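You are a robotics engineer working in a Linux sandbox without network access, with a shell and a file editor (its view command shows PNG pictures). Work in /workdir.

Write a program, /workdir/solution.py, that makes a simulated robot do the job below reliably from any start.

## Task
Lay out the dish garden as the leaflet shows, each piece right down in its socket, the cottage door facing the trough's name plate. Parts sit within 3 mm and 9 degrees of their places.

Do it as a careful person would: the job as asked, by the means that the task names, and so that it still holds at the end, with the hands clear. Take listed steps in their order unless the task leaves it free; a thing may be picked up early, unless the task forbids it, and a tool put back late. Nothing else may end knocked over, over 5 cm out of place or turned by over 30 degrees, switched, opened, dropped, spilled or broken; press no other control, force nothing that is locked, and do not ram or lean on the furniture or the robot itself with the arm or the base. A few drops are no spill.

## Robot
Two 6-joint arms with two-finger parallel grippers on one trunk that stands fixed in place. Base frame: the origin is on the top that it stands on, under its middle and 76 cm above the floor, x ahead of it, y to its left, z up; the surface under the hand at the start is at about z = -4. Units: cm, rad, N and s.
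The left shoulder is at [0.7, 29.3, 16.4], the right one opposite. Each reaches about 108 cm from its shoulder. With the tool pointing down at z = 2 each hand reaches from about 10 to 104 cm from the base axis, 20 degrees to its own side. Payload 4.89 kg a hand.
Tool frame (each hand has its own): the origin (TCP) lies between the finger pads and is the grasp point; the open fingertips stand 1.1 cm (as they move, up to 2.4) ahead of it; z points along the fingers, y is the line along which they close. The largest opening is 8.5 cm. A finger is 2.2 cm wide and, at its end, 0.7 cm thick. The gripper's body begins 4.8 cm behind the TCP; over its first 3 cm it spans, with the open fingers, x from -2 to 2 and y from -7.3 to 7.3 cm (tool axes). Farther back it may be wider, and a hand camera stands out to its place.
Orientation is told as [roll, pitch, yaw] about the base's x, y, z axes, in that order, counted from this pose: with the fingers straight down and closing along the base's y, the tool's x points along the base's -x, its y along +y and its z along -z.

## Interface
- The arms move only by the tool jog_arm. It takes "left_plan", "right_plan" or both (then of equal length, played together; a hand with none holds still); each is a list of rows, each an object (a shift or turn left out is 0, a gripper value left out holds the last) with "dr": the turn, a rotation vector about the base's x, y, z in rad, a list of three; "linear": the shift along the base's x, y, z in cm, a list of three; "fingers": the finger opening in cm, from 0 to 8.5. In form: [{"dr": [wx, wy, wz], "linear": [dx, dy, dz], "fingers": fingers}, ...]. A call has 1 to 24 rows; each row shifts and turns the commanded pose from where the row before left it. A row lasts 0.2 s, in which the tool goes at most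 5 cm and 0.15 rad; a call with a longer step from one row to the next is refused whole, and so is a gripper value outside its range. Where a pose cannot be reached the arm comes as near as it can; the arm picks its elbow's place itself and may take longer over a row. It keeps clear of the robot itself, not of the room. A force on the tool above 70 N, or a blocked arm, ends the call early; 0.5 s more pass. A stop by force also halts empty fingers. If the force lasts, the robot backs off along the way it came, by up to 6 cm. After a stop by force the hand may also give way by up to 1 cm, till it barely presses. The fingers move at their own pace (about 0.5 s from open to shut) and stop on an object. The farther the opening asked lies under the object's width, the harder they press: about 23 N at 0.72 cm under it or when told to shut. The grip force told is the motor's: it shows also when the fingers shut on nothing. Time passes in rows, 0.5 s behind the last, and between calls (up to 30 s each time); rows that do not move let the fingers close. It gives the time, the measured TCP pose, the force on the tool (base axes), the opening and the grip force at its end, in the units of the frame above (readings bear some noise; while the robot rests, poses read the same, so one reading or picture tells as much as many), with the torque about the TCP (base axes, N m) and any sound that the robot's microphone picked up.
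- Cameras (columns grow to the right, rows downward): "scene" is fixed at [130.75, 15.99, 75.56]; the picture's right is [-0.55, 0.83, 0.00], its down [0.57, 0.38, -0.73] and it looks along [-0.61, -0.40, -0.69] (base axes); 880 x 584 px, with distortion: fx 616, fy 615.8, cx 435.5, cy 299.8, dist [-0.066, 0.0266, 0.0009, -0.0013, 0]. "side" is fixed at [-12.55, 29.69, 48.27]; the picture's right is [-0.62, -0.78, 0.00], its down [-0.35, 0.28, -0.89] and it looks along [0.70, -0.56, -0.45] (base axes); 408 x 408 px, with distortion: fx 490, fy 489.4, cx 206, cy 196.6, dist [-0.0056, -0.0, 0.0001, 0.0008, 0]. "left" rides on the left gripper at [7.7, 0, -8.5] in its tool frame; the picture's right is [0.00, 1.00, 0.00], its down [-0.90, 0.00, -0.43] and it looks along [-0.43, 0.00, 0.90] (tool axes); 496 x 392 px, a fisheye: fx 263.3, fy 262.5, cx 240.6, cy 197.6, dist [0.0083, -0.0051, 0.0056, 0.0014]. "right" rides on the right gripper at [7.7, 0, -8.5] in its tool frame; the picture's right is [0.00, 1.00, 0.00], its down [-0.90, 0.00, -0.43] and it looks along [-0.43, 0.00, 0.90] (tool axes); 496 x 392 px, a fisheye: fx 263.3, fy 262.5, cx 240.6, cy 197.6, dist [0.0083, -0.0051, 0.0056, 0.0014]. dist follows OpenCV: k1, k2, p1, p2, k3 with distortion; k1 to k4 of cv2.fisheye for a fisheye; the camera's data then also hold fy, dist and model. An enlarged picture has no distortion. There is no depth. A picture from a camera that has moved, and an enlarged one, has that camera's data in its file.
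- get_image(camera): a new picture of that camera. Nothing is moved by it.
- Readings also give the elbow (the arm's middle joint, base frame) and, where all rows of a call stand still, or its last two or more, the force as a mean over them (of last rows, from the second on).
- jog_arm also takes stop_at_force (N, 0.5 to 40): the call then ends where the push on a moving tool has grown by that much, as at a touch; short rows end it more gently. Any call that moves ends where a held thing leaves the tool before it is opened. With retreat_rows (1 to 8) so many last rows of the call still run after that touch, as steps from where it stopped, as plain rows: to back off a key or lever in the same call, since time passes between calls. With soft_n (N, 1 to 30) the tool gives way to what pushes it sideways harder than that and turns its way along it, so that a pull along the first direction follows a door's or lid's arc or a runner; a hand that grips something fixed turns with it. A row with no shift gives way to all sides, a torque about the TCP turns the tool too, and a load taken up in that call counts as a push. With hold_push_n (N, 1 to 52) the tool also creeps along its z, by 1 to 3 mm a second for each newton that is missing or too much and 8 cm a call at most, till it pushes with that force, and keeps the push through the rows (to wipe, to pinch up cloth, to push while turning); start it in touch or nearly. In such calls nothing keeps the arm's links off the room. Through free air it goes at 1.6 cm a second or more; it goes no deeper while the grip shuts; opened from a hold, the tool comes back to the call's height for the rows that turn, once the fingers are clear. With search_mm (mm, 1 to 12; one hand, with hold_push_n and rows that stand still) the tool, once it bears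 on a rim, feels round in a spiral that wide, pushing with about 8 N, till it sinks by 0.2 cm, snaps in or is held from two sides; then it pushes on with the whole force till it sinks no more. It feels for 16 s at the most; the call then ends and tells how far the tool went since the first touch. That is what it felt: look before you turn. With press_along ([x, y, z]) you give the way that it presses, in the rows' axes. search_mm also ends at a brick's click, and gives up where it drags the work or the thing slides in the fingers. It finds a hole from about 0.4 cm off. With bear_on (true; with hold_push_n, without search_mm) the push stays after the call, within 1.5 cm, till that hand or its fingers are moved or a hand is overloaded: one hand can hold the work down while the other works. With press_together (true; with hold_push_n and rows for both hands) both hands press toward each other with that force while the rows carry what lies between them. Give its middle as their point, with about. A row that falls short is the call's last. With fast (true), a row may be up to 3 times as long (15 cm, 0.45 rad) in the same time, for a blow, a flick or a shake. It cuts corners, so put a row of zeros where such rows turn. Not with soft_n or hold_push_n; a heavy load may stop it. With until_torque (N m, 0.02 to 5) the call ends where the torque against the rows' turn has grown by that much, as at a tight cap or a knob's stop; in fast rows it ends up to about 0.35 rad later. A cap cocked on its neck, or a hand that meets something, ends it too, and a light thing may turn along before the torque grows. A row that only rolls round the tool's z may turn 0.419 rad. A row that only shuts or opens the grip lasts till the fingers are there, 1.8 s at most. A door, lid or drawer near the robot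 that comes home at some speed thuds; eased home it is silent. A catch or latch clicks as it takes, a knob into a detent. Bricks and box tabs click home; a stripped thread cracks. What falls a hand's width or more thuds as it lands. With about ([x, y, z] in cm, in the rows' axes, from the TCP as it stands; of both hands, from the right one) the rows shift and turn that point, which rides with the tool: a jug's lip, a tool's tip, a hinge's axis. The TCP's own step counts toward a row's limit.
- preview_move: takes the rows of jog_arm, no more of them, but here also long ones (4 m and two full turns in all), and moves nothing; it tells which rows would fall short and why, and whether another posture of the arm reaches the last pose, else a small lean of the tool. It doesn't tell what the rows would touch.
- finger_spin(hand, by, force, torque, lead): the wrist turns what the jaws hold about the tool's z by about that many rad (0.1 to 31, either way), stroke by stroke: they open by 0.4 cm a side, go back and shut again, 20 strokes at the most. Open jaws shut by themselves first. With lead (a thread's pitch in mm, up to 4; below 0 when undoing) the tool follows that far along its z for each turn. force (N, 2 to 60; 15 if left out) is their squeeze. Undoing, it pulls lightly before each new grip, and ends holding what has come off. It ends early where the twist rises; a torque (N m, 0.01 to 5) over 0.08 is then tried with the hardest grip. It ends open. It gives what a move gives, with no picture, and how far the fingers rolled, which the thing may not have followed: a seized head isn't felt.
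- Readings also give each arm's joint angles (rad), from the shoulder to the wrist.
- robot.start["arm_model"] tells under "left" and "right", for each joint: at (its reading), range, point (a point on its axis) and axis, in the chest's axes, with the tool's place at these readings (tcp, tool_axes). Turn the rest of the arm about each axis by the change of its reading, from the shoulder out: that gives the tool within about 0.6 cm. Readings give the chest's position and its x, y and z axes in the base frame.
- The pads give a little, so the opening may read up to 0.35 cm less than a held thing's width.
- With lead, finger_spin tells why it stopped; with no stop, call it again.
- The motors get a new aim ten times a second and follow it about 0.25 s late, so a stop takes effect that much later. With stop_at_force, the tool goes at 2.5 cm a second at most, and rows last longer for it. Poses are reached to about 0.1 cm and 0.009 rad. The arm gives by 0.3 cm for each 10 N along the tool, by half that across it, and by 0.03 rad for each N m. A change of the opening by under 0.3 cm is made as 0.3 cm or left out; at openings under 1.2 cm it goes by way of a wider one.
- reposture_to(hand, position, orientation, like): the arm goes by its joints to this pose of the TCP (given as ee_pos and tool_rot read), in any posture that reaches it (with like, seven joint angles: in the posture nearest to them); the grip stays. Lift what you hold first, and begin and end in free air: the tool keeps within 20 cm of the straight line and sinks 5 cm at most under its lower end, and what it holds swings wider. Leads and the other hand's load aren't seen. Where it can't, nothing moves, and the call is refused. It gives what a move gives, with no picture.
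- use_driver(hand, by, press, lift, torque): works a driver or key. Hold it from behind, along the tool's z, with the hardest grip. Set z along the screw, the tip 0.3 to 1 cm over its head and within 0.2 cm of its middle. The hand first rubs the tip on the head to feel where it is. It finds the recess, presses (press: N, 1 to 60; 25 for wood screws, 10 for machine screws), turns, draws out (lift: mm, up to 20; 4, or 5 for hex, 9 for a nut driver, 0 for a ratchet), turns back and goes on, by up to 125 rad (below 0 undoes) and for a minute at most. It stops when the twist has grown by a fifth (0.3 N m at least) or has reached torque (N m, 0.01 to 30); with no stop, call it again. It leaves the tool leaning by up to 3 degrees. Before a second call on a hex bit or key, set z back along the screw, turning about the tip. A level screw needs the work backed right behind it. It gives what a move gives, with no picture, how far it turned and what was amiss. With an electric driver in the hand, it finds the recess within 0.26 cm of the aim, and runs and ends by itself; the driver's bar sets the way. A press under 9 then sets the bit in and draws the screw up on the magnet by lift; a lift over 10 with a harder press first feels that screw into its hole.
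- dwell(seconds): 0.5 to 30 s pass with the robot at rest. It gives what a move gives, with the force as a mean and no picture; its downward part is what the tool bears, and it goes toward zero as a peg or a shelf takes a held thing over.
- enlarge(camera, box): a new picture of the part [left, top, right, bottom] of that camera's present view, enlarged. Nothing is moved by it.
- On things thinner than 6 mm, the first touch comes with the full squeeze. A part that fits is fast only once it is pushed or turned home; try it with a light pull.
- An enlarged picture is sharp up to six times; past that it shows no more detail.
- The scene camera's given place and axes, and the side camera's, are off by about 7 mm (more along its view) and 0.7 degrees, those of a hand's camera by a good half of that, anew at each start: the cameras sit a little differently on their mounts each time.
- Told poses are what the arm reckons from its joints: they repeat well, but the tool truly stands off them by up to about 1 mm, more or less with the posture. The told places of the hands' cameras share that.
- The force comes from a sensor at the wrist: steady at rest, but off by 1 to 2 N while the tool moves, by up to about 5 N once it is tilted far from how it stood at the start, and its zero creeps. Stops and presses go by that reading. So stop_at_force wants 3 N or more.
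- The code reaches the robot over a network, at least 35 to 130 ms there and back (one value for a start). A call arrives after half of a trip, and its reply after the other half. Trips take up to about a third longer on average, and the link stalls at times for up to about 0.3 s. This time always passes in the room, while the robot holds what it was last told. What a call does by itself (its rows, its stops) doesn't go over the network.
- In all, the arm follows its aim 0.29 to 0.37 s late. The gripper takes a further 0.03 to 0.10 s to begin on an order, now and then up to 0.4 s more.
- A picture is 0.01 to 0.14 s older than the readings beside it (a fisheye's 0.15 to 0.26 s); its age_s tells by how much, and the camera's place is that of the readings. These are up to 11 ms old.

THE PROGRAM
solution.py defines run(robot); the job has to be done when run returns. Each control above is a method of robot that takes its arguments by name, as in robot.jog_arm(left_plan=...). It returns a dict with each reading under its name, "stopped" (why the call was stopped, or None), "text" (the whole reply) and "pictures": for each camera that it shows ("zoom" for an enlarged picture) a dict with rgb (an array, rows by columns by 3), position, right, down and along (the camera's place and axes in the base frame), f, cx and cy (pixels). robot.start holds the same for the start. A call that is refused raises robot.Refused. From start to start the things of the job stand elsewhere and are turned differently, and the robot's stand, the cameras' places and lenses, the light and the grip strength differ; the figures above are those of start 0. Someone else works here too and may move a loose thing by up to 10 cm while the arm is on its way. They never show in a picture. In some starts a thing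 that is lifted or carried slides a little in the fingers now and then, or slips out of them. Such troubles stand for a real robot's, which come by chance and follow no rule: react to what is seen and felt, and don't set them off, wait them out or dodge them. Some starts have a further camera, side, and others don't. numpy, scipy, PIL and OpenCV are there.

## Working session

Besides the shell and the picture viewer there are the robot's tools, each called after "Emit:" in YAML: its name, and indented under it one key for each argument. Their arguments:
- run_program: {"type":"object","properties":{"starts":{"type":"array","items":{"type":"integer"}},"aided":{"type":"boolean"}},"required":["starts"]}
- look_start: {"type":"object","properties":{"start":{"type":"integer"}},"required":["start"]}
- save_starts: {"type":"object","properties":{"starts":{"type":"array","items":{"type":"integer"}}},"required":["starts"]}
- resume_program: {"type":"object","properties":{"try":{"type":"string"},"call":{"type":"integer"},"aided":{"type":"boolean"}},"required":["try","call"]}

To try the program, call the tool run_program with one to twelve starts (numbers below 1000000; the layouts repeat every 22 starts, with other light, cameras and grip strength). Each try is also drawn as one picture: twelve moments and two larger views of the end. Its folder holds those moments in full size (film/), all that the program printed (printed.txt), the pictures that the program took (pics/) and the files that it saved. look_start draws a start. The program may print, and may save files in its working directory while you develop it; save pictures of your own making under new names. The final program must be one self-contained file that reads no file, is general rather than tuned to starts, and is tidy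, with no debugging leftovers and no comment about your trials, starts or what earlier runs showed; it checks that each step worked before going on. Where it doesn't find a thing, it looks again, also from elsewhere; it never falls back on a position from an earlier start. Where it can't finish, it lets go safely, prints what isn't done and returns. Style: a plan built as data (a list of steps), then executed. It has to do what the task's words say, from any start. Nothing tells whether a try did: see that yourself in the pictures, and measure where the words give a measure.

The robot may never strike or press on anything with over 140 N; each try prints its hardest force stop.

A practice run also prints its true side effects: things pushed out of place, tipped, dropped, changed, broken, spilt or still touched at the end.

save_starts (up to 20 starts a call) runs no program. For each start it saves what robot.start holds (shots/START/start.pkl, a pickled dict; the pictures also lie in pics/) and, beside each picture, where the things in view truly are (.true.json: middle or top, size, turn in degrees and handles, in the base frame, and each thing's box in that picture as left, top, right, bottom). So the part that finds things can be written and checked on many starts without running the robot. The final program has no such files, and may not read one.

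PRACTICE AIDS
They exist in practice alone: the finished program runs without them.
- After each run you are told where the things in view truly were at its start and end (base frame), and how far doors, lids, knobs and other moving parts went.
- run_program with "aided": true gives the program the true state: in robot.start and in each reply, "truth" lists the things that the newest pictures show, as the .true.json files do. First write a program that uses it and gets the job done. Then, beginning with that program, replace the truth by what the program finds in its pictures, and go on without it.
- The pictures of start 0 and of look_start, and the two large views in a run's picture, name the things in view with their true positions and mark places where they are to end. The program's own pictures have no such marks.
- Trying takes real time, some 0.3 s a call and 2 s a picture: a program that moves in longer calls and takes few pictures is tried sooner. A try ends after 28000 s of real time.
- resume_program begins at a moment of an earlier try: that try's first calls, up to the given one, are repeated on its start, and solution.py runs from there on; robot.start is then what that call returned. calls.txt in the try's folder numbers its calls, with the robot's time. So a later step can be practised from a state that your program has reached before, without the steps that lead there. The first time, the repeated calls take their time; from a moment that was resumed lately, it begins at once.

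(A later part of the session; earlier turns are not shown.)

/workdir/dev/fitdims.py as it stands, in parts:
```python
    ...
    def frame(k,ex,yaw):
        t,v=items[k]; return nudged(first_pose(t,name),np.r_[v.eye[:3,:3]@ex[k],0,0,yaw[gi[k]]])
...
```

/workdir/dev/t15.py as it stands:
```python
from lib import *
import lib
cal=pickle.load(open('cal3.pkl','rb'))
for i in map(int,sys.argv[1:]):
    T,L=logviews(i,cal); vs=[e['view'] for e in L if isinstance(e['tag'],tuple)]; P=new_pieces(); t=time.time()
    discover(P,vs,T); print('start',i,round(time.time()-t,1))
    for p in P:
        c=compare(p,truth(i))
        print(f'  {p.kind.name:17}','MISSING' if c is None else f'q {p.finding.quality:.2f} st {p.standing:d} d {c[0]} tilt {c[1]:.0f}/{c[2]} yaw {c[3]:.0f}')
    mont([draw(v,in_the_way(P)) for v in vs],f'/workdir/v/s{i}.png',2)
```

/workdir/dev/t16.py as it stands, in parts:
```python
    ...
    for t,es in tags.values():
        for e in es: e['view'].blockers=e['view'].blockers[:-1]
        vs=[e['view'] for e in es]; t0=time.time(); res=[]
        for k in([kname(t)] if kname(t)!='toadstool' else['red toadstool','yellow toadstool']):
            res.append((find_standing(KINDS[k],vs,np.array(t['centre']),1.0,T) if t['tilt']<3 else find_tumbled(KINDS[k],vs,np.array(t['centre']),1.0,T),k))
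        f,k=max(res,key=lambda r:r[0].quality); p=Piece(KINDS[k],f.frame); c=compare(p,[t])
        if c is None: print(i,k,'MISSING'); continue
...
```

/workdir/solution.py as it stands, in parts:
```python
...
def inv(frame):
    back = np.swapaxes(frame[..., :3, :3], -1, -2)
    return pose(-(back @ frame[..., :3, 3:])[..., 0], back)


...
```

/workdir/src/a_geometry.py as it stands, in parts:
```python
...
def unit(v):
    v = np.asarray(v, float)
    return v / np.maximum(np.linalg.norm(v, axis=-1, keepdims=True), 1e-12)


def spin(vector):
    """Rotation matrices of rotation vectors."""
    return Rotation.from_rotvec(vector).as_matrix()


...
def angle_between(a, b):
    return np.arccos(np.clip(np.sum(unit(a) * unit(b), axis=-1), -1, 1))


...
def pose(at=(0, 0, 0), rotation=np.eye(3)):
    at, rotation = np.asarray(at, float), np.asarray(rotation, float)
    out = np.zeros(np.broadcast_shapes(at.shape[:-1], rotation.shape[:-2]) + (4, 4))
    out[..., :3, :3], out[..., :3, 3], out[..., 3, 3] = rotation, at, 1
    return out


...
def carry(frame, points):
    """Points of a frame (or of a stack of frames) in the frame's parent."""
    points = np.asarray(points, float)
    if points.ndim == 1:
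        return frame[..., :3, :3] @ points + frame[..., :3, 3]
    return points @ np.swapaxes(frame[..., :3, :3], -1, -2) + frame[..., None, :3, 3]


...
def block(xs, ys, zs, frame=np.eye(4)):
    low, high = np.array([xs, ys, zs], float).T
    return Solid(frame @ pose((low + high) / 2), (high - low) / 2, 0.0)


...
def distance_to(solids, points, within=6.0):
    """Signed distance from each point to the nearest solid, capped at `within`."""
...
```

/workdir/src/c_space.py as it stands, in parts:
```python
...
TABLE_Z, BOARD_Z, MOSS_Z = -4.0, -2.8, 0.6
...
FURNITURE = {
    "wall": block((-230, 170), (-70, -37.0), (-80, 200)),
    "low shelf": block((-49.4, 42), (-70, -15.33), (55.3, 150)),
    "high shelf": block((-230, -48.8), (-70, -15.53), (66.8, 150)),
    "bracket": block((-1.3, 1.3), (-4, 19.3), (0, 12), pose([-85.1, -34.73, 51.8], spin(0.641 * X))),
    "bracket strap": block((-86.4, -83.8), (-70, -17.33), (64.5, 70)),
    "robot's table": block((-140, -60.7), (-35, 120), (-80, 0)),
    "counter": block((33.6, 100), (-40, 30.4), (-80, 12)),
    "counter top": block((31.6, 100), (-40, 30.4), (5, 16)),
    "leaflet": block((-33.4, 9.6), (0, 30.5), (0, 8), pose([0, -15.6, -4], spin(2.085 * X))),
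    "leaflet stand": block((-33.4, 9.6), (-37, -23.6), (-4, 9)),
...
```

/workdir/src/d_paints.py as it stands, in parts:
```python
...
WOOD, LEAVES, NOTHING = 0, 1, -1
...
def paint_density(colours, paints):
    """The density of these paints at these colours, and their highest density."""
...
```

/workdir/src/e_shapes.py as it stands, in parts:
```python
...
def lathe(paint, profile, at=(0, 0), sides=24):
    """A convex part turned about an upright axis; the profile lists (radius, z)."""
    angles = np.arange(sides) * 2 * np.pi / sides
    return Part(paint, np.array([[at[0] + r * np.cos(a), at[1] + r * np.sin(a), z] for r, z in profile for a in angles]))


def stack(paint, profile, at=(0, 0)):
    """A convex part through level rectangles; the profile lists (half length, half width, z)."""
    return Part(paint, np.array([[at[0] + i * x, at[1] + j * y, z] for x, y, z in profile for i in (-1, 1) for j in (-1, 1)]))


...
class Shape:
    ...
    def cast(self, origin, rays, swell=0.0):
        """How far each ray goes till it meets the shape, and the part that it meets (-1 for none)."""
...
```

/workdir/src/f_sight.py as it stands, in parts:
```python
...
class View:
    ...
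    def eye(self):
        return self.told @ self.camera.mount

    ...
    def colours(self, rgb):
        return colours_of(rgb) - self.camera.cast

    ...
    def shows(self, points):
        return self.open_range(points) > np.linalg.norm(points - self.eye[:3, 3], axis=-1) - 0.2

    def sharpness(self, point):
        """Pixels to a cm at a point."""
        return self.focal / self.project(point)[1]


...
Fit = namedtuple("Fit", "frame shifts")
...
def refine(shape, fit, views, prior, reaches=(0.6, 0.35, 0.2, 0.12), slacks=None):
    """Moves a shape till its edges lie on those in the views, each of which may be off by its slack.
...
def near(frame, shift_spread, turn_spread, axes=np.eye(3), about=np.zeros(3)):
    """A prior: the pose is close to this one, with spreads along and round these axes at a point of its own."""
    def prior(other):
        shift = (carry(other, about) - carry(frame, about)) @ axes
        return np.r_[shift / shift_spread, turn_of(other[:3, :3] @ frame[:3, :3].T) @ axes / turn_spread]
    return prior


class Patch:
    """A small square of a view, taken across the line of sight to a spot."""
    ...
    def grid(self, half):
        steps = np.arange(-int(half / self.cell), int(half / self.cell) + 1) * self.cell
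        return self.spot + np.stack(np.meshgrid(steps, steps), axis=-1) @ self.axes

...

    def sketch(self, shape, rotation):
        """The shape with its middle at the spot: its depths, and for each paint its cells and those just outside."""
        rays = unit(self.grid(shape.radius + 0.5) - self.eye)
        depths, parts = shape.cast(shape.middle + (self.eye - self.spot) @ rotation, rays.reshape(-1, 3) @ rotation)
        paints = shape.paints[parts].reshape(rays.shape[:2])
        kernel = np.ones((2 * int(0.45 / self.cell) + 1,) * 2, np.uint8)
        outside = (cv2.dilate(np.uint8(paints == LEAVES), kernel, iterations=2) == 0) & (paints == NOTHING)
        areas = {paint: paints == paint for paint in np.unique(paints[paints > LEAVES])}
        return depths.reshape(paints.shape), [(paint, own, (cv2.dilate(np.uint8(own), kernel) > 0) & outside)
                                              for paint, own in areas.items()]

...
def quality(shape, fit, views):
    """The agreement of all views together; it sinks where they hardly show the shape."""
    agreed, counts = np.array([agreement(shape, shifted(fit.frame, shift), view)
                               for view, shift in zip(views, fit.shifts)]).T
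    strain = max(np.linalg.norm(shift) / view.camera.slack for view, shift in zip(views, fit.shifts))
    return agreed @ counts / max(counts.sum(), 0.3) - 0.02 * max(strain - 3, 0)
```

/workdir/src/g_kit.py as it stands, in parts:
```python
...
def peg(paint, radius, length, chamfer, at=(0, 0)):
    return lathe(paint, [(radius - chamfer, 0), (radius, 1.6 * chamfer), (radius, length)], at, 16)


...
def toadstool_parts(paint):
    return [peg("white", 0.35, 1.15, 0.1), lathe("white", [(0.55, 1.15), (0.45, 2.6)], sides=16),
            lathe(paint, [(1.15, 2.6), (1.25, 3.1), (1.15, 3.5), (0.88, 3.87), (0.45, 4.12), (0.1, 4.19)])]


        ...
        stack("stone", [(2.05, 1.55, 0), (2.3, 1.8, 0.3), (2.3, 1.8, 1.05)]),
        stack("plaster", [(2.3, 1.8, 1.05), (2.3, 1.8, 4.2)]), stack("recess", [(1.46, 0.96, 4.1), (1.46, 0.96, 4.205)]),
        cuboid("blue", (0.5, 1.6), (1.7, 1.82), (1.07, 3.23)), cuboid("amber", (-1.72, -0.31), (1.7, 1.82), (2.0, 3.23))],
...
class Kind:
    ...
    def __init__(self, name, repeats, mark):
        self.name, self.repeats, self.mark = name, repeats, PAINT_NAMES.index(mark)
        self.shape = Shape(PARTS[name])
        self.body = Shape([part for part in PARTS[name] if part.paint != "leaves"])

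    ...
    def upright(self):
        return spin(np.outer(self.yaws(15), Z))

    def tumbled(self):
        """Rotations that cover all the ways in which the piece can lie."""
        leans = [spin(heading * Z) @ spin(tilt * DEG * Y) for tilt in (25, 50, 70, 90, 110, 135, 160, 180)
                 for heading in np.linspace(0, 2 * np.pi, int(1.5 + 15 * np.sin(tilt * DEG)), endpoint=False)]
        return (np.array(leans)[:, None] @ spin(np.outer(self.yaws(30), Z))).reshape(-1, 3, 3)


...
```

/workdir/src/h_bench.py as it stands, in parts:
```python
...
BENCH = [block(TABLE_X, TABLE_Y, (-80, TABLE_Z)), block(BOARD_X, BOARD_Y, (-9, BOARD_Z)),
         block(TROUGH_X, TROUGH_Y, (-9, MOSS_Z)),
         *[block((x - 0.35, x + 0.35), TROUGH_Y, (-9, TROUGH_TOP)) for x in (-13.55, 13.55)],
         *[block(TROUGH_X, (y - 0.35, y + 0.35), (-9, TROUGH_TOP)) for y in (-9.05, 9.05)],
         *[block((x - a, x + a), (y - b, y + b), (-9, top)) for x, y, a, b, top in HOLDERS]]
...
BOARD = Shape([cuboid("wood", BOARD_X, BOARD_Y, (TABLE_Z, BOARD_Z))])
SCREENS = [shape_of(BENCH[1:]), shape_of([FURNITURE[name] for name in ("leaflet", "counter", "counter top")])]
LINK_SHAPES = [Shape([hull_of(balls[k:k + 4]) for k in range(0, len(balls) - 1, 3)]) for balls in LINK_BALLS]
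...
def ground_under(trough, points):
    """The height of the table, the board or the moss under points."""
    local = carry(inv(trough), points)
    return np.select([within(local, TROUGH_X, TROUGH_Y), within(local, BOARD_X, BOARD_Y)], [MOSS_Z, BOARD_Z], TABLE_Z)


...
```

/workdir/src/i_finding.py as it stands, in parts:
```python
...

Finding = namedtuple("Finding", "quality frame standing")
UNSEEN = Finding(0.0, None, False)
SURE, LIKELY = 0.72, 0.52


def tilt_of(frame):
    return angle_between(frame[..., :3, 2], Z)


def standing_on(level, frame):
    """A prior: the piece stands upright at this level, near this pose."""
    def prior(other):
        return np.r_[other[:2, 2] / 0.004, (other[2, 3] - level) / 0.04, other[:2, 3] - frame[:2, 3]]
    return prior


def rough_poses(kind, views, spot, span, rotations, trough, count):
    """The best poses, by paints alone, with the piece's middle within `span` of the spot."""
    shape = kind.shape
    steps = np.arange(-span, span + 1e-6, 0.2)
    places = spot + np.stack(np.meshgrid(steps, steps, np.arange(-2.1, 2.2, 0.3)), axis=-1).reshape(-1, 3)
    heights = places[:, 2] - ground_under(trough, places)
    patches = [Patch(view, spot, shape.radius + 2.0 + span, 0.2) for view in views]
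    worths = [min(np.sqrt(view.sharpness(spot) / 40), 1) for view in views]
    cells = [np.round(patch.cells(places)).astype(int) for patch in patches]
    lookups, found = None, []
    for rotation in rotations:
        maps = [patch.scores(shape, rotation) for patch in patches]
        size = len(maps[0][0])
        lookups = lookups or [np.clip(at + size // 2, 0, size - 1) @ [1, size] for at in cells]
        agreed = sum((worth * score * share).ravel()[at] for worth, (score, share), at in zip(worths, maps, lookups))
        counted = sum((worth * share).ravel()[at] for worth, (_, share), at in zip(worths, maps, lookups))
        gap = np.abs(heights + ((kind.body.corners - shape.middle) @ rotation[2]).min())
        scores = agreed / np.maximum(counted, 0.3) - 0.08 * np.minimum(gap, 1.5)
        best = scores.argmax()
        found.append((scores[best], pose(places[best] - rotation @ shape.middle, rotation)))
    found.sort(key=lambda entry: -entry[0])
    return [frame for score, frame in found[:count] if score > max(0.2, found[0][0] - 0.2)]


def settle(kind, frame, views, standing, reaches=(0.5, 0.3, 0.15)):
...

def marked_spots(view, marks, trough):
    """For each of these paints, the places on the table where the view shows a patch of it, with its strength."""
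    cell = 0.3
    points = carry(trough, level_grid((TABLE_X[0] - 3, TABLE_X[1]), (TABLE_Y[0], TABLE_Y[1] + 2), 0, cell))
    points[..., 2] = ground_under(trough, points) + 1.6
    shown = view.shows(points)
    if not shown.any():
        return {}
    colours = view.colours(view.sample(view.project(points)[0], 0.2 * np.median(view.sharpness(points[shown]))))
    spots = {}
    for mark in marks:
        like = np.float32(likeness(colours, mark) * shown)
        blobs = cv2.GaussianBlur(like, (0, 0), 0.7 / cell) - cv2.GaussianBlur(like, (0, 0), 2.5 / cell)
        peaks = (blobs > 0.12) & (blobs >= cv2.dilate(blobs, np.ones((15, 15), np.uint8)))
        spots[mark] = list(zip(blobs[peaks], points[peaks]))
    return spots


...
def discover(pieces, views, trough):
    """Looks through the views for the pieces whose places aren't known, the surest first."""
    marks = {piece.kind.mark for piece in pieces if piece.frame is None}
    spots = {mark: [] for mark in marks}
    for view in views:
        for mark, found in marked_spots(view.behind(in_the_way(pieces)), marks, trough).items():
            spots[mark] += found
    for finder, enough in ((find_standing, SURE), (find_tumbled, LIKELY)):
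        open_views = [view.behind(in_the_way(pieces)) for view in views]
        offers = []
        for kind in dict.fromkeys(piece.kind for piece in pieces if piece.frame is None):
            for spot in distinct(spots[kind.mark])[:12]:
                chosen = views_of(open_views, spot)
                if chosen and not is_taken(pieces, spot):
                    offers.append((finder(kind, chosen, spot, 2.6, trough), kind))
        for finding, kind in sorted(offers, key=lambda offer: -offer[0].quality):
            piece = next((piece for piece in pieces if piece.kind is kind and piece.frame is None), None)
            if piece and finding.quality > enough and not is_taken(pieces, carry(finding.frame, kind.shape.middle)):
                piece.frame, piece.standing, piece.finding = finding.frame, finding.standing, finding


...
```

View /workdir/v/a.png

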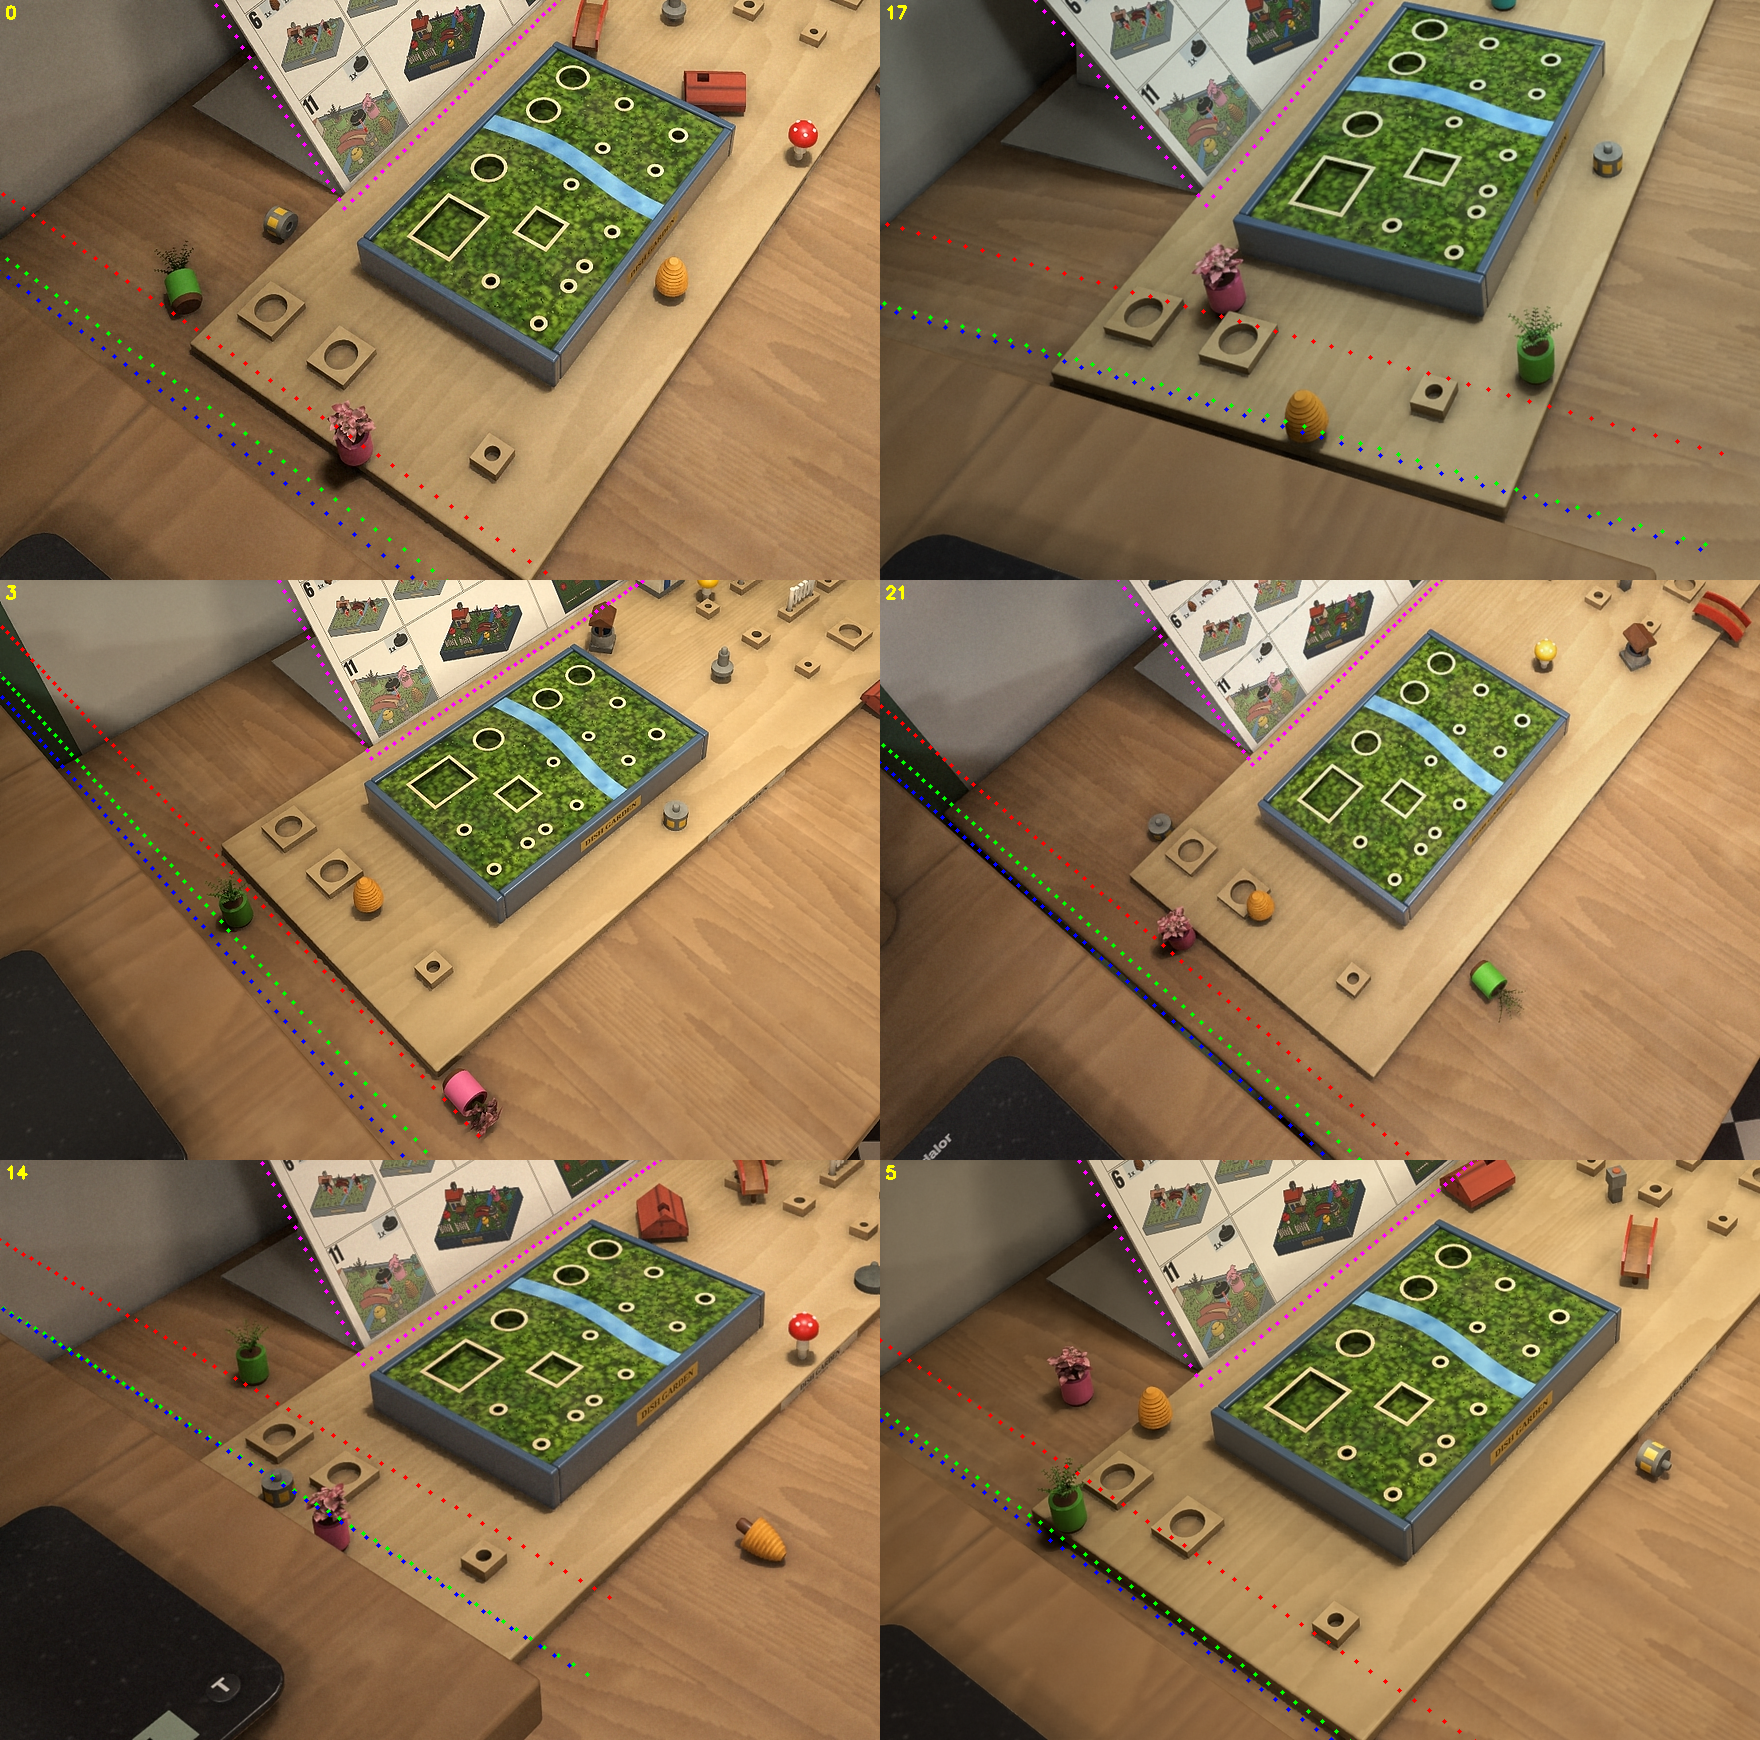

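```bash
cd /workdir/src; python - <<'E'
p='c_space.py'; s=open(p).read()
s=s.replace('''    "counter": block((33.6, 100), (-40, 30.4), (-80, 12)),
    "counter top": block((31.6, 100), (-40, 30.4), (5, 16)),
''','''    "counter": block((34.5, 100), (-40, 26), (-80, 10.7)),
    "things on the counter": block((37, 100), (-40, 30), (5, 17)),
''')
open(p,'w').write(s)
p='h_bench.py'; s=open(p).read()
s=s.replace('''for name in ("leaflet", "counter", "counter top")])]''','''for name in ("leaflet", "counter")])]
IMPASSABLE = BENCH[:3] + [FURNITURE[name] for name in ("leaflet", "leaflet stand", "wall", "counter", "robot's table")]''')
open(p,'w').write(s)
p='d_paints.py'; s=open(p).read()
a=s.index('    "plaster"'); b=s.index('}\nPAINT_NAMES')
s=s[:a]+'''    "plaster": (5.1, 0.10, -0.20, 0.06, 0.03), "recess": (4.8, 0.11, -0.22, 0.05, 0.03),
    "white": (5.1, 0.11, -0.19, 0.07, 0.03), "stem": (4.8, 0.16, -0.24, 0.07, 0.025),
    "stone": (4.4, 0.09, -0.17, 0.065, 0.03), "slate": (4.2, 0.04, -0.17, 0.055, 0.03),
    "bore": (3.4, 0.07, -0.15, 0.08, 0.06), "blue": (4.25, -0.16, 0.29, 0.22, 0.12),
    "amber": (4.6, 0.26, -0.83, 0.16, 0.06), "panes": (4.3, 0.27, -0.85, 0.55, 0.08),
    "brick": (4.5, 0.79, -0.36, 0.11, 0.05), "flue": (3.65, 0.74, -0.28, 0.16, 0.06),
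    "clay": (4.65, 0.64, -0.54, 0.10, 0.05), "red": (4.15, 1.42, -0.33, 0.40, 0.15),
    "yellow": (4.45, 0.30, -1.95, 0.75, 0.10), "timber": (4.0, 0.48, -0.47, 0.11, 0.055),
    "water": (3.1, -0.28, 0.17, 0.25, 0.10), "deck": (4.6, 0.41, -0.52, 0.09, 0.035),
    "rail": (4.2, 0.96, -0.47, 0.22, 0.16), "soil": (3.55, 0.52, -0.55, 0.14, 0.07),
    "straw": (4.45, 0.48, -1.13, 0.18, 0.05), "lime": (3.95, -0.47, -1.23, 0.17, 0.10),
    "pink": (4.25, 0.84, 0.15, 0.13, 0.11), "teal": (4.2, -0.84, -0.11, 0.24, 0.08),
'''+s[b:]
open(p,'w').write(s)
p='g_kit.py'; s=open(p).read()
s=s.replace('''[peg("white", 0.35, 1.15, 0.1), lathe("white", [(0.55''','''[peg("stem", 0.35, 1.15, 0.1), lathe("stem", [(0.55''')
s=s.replace('''    def tumbled(self):''','''    def look_alikes(self):
        """Turns about its middle after which the piece may look much the same."""
        turns = [np.pi * X] + [np.pi / 2 * Z, np.pi * Y] * (self.repeats in (1, 2))
        return [pose(self.shape.middle, spin(turn)) @ pose(-self.shape.middle) for turn in turns]

    def tumbled(self):''')
open(p,'w').write(s)

p='i_finding.py'; s=open(p).read()
a=s.index("Finding = namedtuple"); b=s.index("def marked_spots")
s=s[:a]+'''Finding = namedtuple("Finding", "quality frame standing")
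UNSEEN = Finding(0.0, None, False)
SURE, LIKELY = 0.75, 0.55
HALF_TURN = pose(rotation=spin(np.pi * Z))


def tilt_of(frame):
    return angle_between(frame[..., :3, 2], Z)


def standing_on(level, frame):
    """A prior: the piece stands upright at this level, near this pose."""
    def prior(other):
        return np.r_[other[:2, 2] / 0.004, (other[2, 3] - level) / 0.04, other[:2, 3] - frame[:2, 3]]
    return prior


def best_of(findings):
    return max([UNSEEN, *findings], key=lambda finding: finding.quality)


def facing(shape, frame, views):
    """How much better the colours suit this pose than the one half a turn on, over the cm2 where they differ."""
    total = 0.0
    for view in views:
        patch = Patch(view, carry(frame, shape.middle), shape.radius + 0.5, 0.1)
        (depths, ours), (_, theirs) = (patch.paints(shape, turned[:3, :3]) for turned in (frame, frame @ HALF_TURN))
        cells = (ours != theirs) & (np.minimum(ours, theirs) > LEAVES) & (patch.open_range > depths - 0.2)
        if cells.any():
            (a, peak_a), (b, peak_b) = (paint_density(patch.colours[cells], paints[cells]) for paints in (ours, theirs))
            total += np.log((a / peak_a + 0.01) / (b / peak_b + 0.01)).sum() * patch.cell ** 2
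    return total


class Search:
    """Looks in some views for a piece of a kind whose middle is within `span` of a spot."""

    def __init__(self, kind, views, spot, span, trough):
        self.kind, self.shape, self.views, self.trough = kind, kind.shape, views, trough
        steps = np.arange(-span, span + 1e-6, 0.2)
        places = spot + np.stack(np.meshgrid(steps, steps, np.arange(-2.1, 2.2, 0.3)), axis=-1).reshape(-1, 3)
        self.places = places[distance_to(IMPASSABLE, carry(inv(trough), places), 1.0) > 0.2]
        self.heights = self.places[:, 2] - ground_under(trough, self.places)
        self.patches = [Patch(view, spot, self.shape.radius + 2.0 + span, 0.2) for view in views]
        self.worths = [min(np.sqrt(view.sharpness(spot) / 40), 1) for view in views]
        size = len(self.patches[0].shown) - len(self.patches[0].grid(self.shape.radius + 0.5)) + 1
        self.lookups = [np.clip(np.round(patch.cells(self.places)).astype(int) + size // 2, 0, size - 1) @ [1, size]
                        for patch in self.patches]

    def placed(self, rotation, count=None):
        """The score and pose of the best place for this rotation, by the paints in the first `count` views."""
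        if not len(self.places):
            return -1.0, None
        agreed = counted = 0.0
        for patch, worth, lookup in zip(self.patches[:count], self.worths, self.lookups):
            score, share = patch.scores(self.shape, rotation)
            agreed, counted = agreed + (worth * score * share).ravel()[lookup], counted + (worth * share).ravel()[lookup]
        gap = np.abs(self.heights + ((self.kind.body.corners - self.shape.middle) @ rotation[2]).min())
        scores = agreed / np.maximum(counted, 0.3) - 0.08 * np.minimum(gap, 1.5)
        best = scores.argmax()
        return scores[best], pose(self.places[best] - rotation @ self.shape.middle, rotation)

    def rough(self, rotations, count):
        if len(rotations) > 100:
            rotations = sorted(rotations, key=lambda rotation: -self.placed(rotation, 1)[0])[:60]
        found = sorted((self.placed(rotation) for rotation in rotations), key=lambda entry: -entry[0])
        return [frame for score, frame in found[:count] if score > max(0.25, found[0][0] - 0.2)]

    def settle(self, frame, standing):
        """What comes of fitting the piece's edges, starting at this pose."""
        level = min((TABLE_Z, BOARD_Z, MOSS_Z), key=lambda z: abs(z - frame[2, 3]))
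        prior = standing_on(level, frame) if standing else near(frame, 0.4, 0.3, about=self.shape.middle)
        fit = refine(self.shape, Fit(frame, np.zeros((len(self.views), 3))), self.views, prior, (0.5, 0.3, 0.15))
        if self.kind.repeats == 1 and facing(self.shape, fit.frame, self.views) < 0:
            fit = fit._replace(frame=fit.frame @ HALF_TURN)
        sunk = -distance_to(IMPASSABLE, carry(inv(self.trough) @ fit.frame, self.kind.body.corners), 1.0).min()
        doubt = 0.3 * max(sunk - 0.4, 0) + (0 if standing else 0.04 + 0.015 * tilt_of(fit.frame))
        return Finding(quality(self.shape, fit, self.views) - doubt, fit.frame, standing)

    def standing(self):
        return best_of(self.settle(frame, True) for frame in self.rough(self.kind.upright(), 2))

    def around(self, frame):
        """The best finding that starts from about this pose's rotation, or from one that looks alike."""
        turned = [self.placed((frame @ turn)[:3, :3])[1] for turn in [np.eye(4)] + self.kind.look_alikes()]
        return best_of(self.settle(start, False) for start in turned if start is not None)

    def tumbled(self):
        frames = self.rough(np.concatenate([self.kind.upright(), self.kind.tumbled()]), 6)
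        best = best_of(self.settle(frame, False) for frame in frames)
        return best_of([best, self.around(best.frame)]) if best.quality > 0.35 else best


'''+s[b:]
s=s.replace("for finder, enough in ((find_standing, SURE), (find_tumbled, LIKELY)):","for thorough, enough in ((False, SURE), (True, LIKELY)):")
s=s.replace("                    offers.append((finder(kind, chosen, spot, 2.6, trough), kind))\n","""                    search = Search(kind, chosen, spot, 2.6, trough)
                    offers.append((best_of([search.standing(), search.tumbled() if thorough else UNSEEN]), kind))
""")
s=s.replace("""    shown = view.shows(points)
    if not""","""    shown = view.shows(points) & (distance_to(IMPASSABLE[3:], carry(inv(trough), points), 2.0) > 0.9)
    if not""")
open(p,'w').write(s)

p='f_sight.py'; s=open(p).read()
s=s.replace('''    def sketch(self, shape, rotation):
        """The shape with its middle at the spot: its depths, and for each paint its cells and those just outside."""
        rays = unit(self.grid(shape.radius + 0.5) - self.eye)
        depths, parts = shape.cast(shape.middle + (self.eye - self.spot) @ rotation, rays.reshape(-1, 3) @ rotation)
        paints = shape.paints[parts].reshape(rays.shape[:2])
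''','''    def paints(self, shape, rotation):
        """The depths and paints that a shape would show with its middle at the spot."""
        rays = unit(self.grid(shape.radius + 0.5) - self.eye)
        depths, parts = shape.cast(shape.middle + (self.eye - self.spot) @ rotation, rays.reshape(-1, 3) @ rotation)
        return depths.reshape(rays.shape[:2]), shape.paints[parts].reshape(rays.shape[:2])

    def sketch(self, shape, rotation):
        """Those depths, and for each paint its cells and the ones just outside the shape beside them."""
        depths, paints = self.paints(shape, rotation)
''').replace('''        return depths.reshape(paints.shape), [(paint, own, (cv2.dilate(np.uint8(own), kernel) > 0) & outside)
                                              for paint, own in areas.items()]''','''        return depths, [(paint, own, (cv2.dilate(np.uint8(own), kernel) > 0) & outside) for paint, own in areas.items()]''')
open(p,'w').write(s)
E
cd ../dev; sed -i "s/res.append((find_standing(KINDS\[k\],vs,np.array(t\['centre'\]),1.0,T) if t\['tilt'\]<3 else find_tumbled(KINDS\[k\],vs,np.array(t\['centre'\]),1.0,T),k))/S=Search(KINDS[k],vs,np.array(t['centre']),1.0,T); a=S.standing(); b=S.tumbled() if t['tilt']>3 or KINDS[k].repeats!=1 else UNSEEN; res.append((best_of([a,b]),k,a.quality,b.quality))/; s/f,k=max(res/f,k,qa,qb=max(res/; s/ag=\[agreement.*/ag=[qa,qb,facing(p.kind.shape,f.frame,vs)]/; s/e\['view'\].blockers=e\['view'\].blockers\[:-1\]/pass/" t16.py
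(python t16.py > o1.txt &  python t15.py 0 17 3 > o2.txt; wait); awk '$0!~/tilt 0\/0/ || /cottage/' o1.txt; cat o2.txt
```

```text
0 cottage           q 0.92 d [-0.06  0.03 -0.03] tilt 0/0 yaw 0 [ 0.92  0.   19.83] ['s', 'l', 'l'] 0.9
0 cottage roof      q 0.94 d [-0.1   0.07 -0.06] tilt 0/0 yaw -0 [ 0.94  0.   11.11] ['s', 'l', 'l'] 0.6
0 fern              q 0.82 d [ 0.11  0.02 -0.13] tilt 86/85 yaw 0 [0.51 0.82 0.  ] ['s', 'r', 'r'] 1.8
0 firebox           q 0.80 d [-0.05  0.04  0.08] tilt 90/90 yaw 0 [0.47 0.8  0.  ] ['s', 'r', 'r'] 0.6
0 yellow toadstool  q 0.81 d [-0.07  0.06 -0.1 ] tilt 162/163 yaw 0 [0.27 0.81 0.  ] ['s', 'l', 'l'] 1.5
17 cottage           q 0.84 d [ 0.01 -0.05  0.01] tilt 0/0 yaw 0 [ 0.84  0.   18.22] ['s', 'l', 'l'] 0.7
17 cottage roof      q 0.84 d [-0.01 -0.04  0.11] tilt 9/9 yaw -0 [0.69 0.84 5.76] ['s', 'l', 'l'] 3.7
17 well              q 0.59 d [0.23 0.07 0.29] tilt 90/90 yaw 0 [0.36 0.59 0.  ] ['s', 'l', 'l'] 2.0
17 lantern roof      q 0.77 d [ 0.07 -0.03  0.13] tilt 39/38 yaw 0 [0.47 0.77 0.  ] ['s', 'l', 'l'] 0.5
3 cottage           q 0.93 d [0.07 0.1  0.02] tilt 0/0 yaw -0 [ 0.93  0.   12.8 ] ['s', 'l', 'l'] 0.4
3 cottage roof      q 0.90 d [0.17 0.18 0.07] tilt 11/11 yaw -1 [0.76 0.9  9.17] ['s', 'l', 'l'] 3.0
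3 nerve plant       q 0.88 d [-0.29 -0.03 -0.29] tilt 87/87 yaw 0 [0.6  0.88 0.  ] ['s', 'r', 'r'] 0.8
3 bridge            q 0.82 d [0.19 0.18 0.18] tilt 10/10 yaw -0 [0.47 0.82 0.  ] ['s', 'l', 'l'] 3.3
21 cottage           q 0.95 d [ 0.09 -0.1   0.01] tilt 0/0 yaw -0 [0.95 0.   8.13] ['s', 'l', 'l'] 0.4
21 cottage roof      q 0.97 d [ 0.08 -0.06 -0.02] tilt 0/0 yaw 0 [0.97 0.   8.72] ['s', 'l', 'l'] 0.3
21 fern              q 0.83 d [-0.1  -0.04  0.01] tilt 85/85 yaw 0 [0.5  0.83 0.  ] ['s', 'r', 'r'] 0.9
21 lantern post      q 0.86 d [ 0.07 -0.03  0.13] tilt 107/107 yaw 0 [0.55 0.86 0.  ] ['s', 'l', 'l'] 0.8
21 bridge            q 0.85 d [ 0.11 -0.1   0.1 ] tilt 15/15 yaw 0 [0.61 0.85 0.  ] ['s', 'l', 'l'] 3.4
21 echeveria         q 0.88 d [-0.07 -0.03 -0.02] tilt 89/88 yaw 0 [0.56 0.88 0.  ] ['s', 'l', 'l'] 0.9
21 lantern roof      q 0.82 d [ 0.1  -0.1   0.07] tilt 30/30 yaw 0 [0.69 0.82 0.  ] ['s', 'l', 'l'] 0.5
14 cottage           q 0.85 d [0.21 0.02 0.19] tilt 90/90 yaw 0 [ 0.68  0.85 36.24] ['s', 'l', 'l'] 4.2
14 cottage roof      q 0.94 d [ 0.07 -0.04  0.  ] tilt 0/0 yaw -0 [0.94 0.   7.45] ['s', 'l', 'l'] 0.4
14 beehive           q 0.83 d [-0.06  0.01 -0.09] tilt 106/106 yaw 0 [0.5  0.83 0.  ] ['s', 'r', 'r'] 0.6
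5 cottage           q 0.91 d [ 0.21  0.02 -0.  ] tilt 0/0 yaw -0 [ 0.91  0.   14.81] ['s', 'l', 'l'] 0.4
5 cottage roof      q 0.94 d [ 0.11 -0.04 -0.04] tilt 0/0 yaw -0 [0.94 0.   7.04] ['s', 'l', 'l'] 0.3
5 lantern post      q 0.83 d [0.22 0.16 0.06] tilt 107/107 yaw 0 [0.43 0.83 0.  ] ['s', 'l', 'l'] 0.7
5 firebox           q 0.81 d [0.13 0.14 0.01] tilt 90/90 yaw 0 [0.46 0.81 0.  ] ['s', 'l', 'l'] 0.5
5 lantern roof      q 0.81 d [0.22 0.12 0.07] tilt 33/33 yaw 0 [0.67 0.81 0.  ] ['s', 'l', 'l'] 0.5
start 0 22.6
  echeveria         q 0.85 st 1 d [ 0.02  0.21 -0.  ] tilt 0/0 yaw 0
  nerve plant       MISSING
  fern              q 0.81 st 0 d [ 0.19  0.18 -0.07] tilt 86/85 yaw 0
  cottage           q 0.71 st 0 d [-1.13 -0.6  -0.92] tilt 1/0 yaw -1
  cottage roof      q 0.90 st 1 d [-0.09 -0.   -0.05] tilt 0/0 yaw -1
  chimney           q 0.84 st 1 d [-0.06 -0.02 -0.  ] tilt 0/0 yaw 2
  beehive           q 0.91 st 1 d [-0.01  0.02  0.05] tilt 0/0 yaw 0
  bridge            q 0.83 st 1 d [0.04 0.01 0.  ] tilt 0/0 yaw 0
  well              q 0.85 st 1 d [ 0.05  0.03 -0.04] tilt 0/0 yaw -0
  yellow toadstool  q 0.81 st 0 d [-0.48 -0.16 -0.26] tilt 135/163 yaw 0
  red toadstool     q 0.87 st 1 d [-0.08  0.01  0.  ] tilt 0/0 yaw 0
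  fence             q 0.91 st 1 d [-0.09 -0.04 -0.  ] tilt 0/0 yaw 0
  lantern post      q 0.90 st 1 d [-0.02  0.01 -0.05] tilt 0/0 yaw 0
  firebox           q 0.79 st 0 d [0.01 0.11 0.17] tilt 90/90 yaw 0
  lantern roof      q 0.86 st 1 d [-0.11 -0.02 -0.  ] tilt 0/0 yaw 0
  fence             q 0.88 st 1 d [-0.09 -0.03 -0.  ] tilt 0/0 yaw 0
start 17 32.3
  echeveria         q 0.83 st 1 d [ 0.25  0.05 -0.  ] tilt 0/0 yaw 0
  nerve plant       q 0.66 st 1 d [-0.04  0.17 -0.05] tilt 0/0 yaw 0
  fern              q 0.68 st 1 d [-0.08  0.07  0.05] tilt 0/0 yaw 0
  cottage           q 0.59 st 0 d [-23.78 -18.28   0.39] tilt 78/0 yaw -29
  cottage roof      q 0.72 st 1 d [-0.38 -0.02 -0.25] tilt 0/9 yaw 12
  chimney           q 0.81 st 1 d [-0. -0.  0.] tilt 0/0 yaw 0
  beehive           q 0.85 st 1 d [0.02 0.08 0.05] tilt 0/0 yaw 0
  bridge            q 0.91 st 1 d [0.04 0.02 0.  ] tilt 0/0 yaw 0
  well              q 0.58 st 0 d [57.45  4.5   1.71] tilt 106/90 yaw 0
  yellow toadstool  q 0.79 st 0 d [-4.   -0.62 -1.12] tilt 73/0 yaw 0
  red toadstool     q 0.80 st 1 d [-0.2  -0.02 -0.  ] tilt 0/0 yaw 0
  fence             q 0.85 st 1 d [-0.23 -0.02 -0.  ] tilt 0/0 yaw 2
  lantern post      q 0.80 st 1 d [ 0.    0.02 -0.05] tilt 0/0 yaw 0
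  firebox           q 0.80 st 1 d [-0.06  0.03 -0.  ] tilt 0/0 yaw 0
  lantern roof      q 0.68 st 0 d [-0.88 -0.28 -0.45] tilt 38/38 yaw 0
  fence             q 0.76 st 1 d [-0.4  -0.06 -0.  ] tilt 0/0 yaw 1
start 3 21.5
  echeveria         q 0.64 st 1 d [-0.16  0.04 -0.  ] tilt 0/0 yaw 0
  nerve plant       q 0.81 st 0 d [-0.19 -0.06 -0.06] tilt 88/87 yaw 0
  fern              q 0.57 st 1 d [-19.66   4.79   4.65] tilt 0/0 yaw 0
  cottage           q 0.92 st 1 d [-0.08  0.21  0.  ] tilt 0/0 yaw -0
  cottage roof      q 0.79 st 1 d [-0.14  0.01 -0.15] tilt 0/11 yaw -2
  chimney           q 0.88 st 1 d [-0.27  0.11 -0.  ] tilt 0/0 yaw 2
  beehive           q 0.91 st 1 d [-0.11  0.01  0.05] tilt 0/0 yaw 0
  bridge            q 0.82 st 0 d [1.29 0.72 1.11] tilt 10/10 yaw -1
  well              q 0.88 st 1 d [-0.1   0.14 -0.05] tilt 0/0 yaw 0
  yellow toadstool  q 0.87 st 1 d [-0.22  0.09 -0.  ] tilt 0/0 yaw 0
  red toadstool     q 0.87 st 1 d [-0.22  0.2   0.  ] tilt 0/0 yaw 0
  fence             q 0.93 st 1 d [-0.22  0.13 -0.  ] tilt 0/0 yaw 1
  lantern post      q 0.90 st 1 d [-0.08  0.16 -0.05] tilt 0/0 yaw 0
  firebox           q 0.81 st 1 d [-0.09  0.09 -0.  ] tilt 0/0 yaw 0
  lantern roof      q 0.78 st 1 d [-0.17  0.2   0.  ] tilt 0/0 yaw 0
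  fence             q 0.92 st 1 d [-0.15  0.16 -0.  ] tilt 0/0 yaw 0
```

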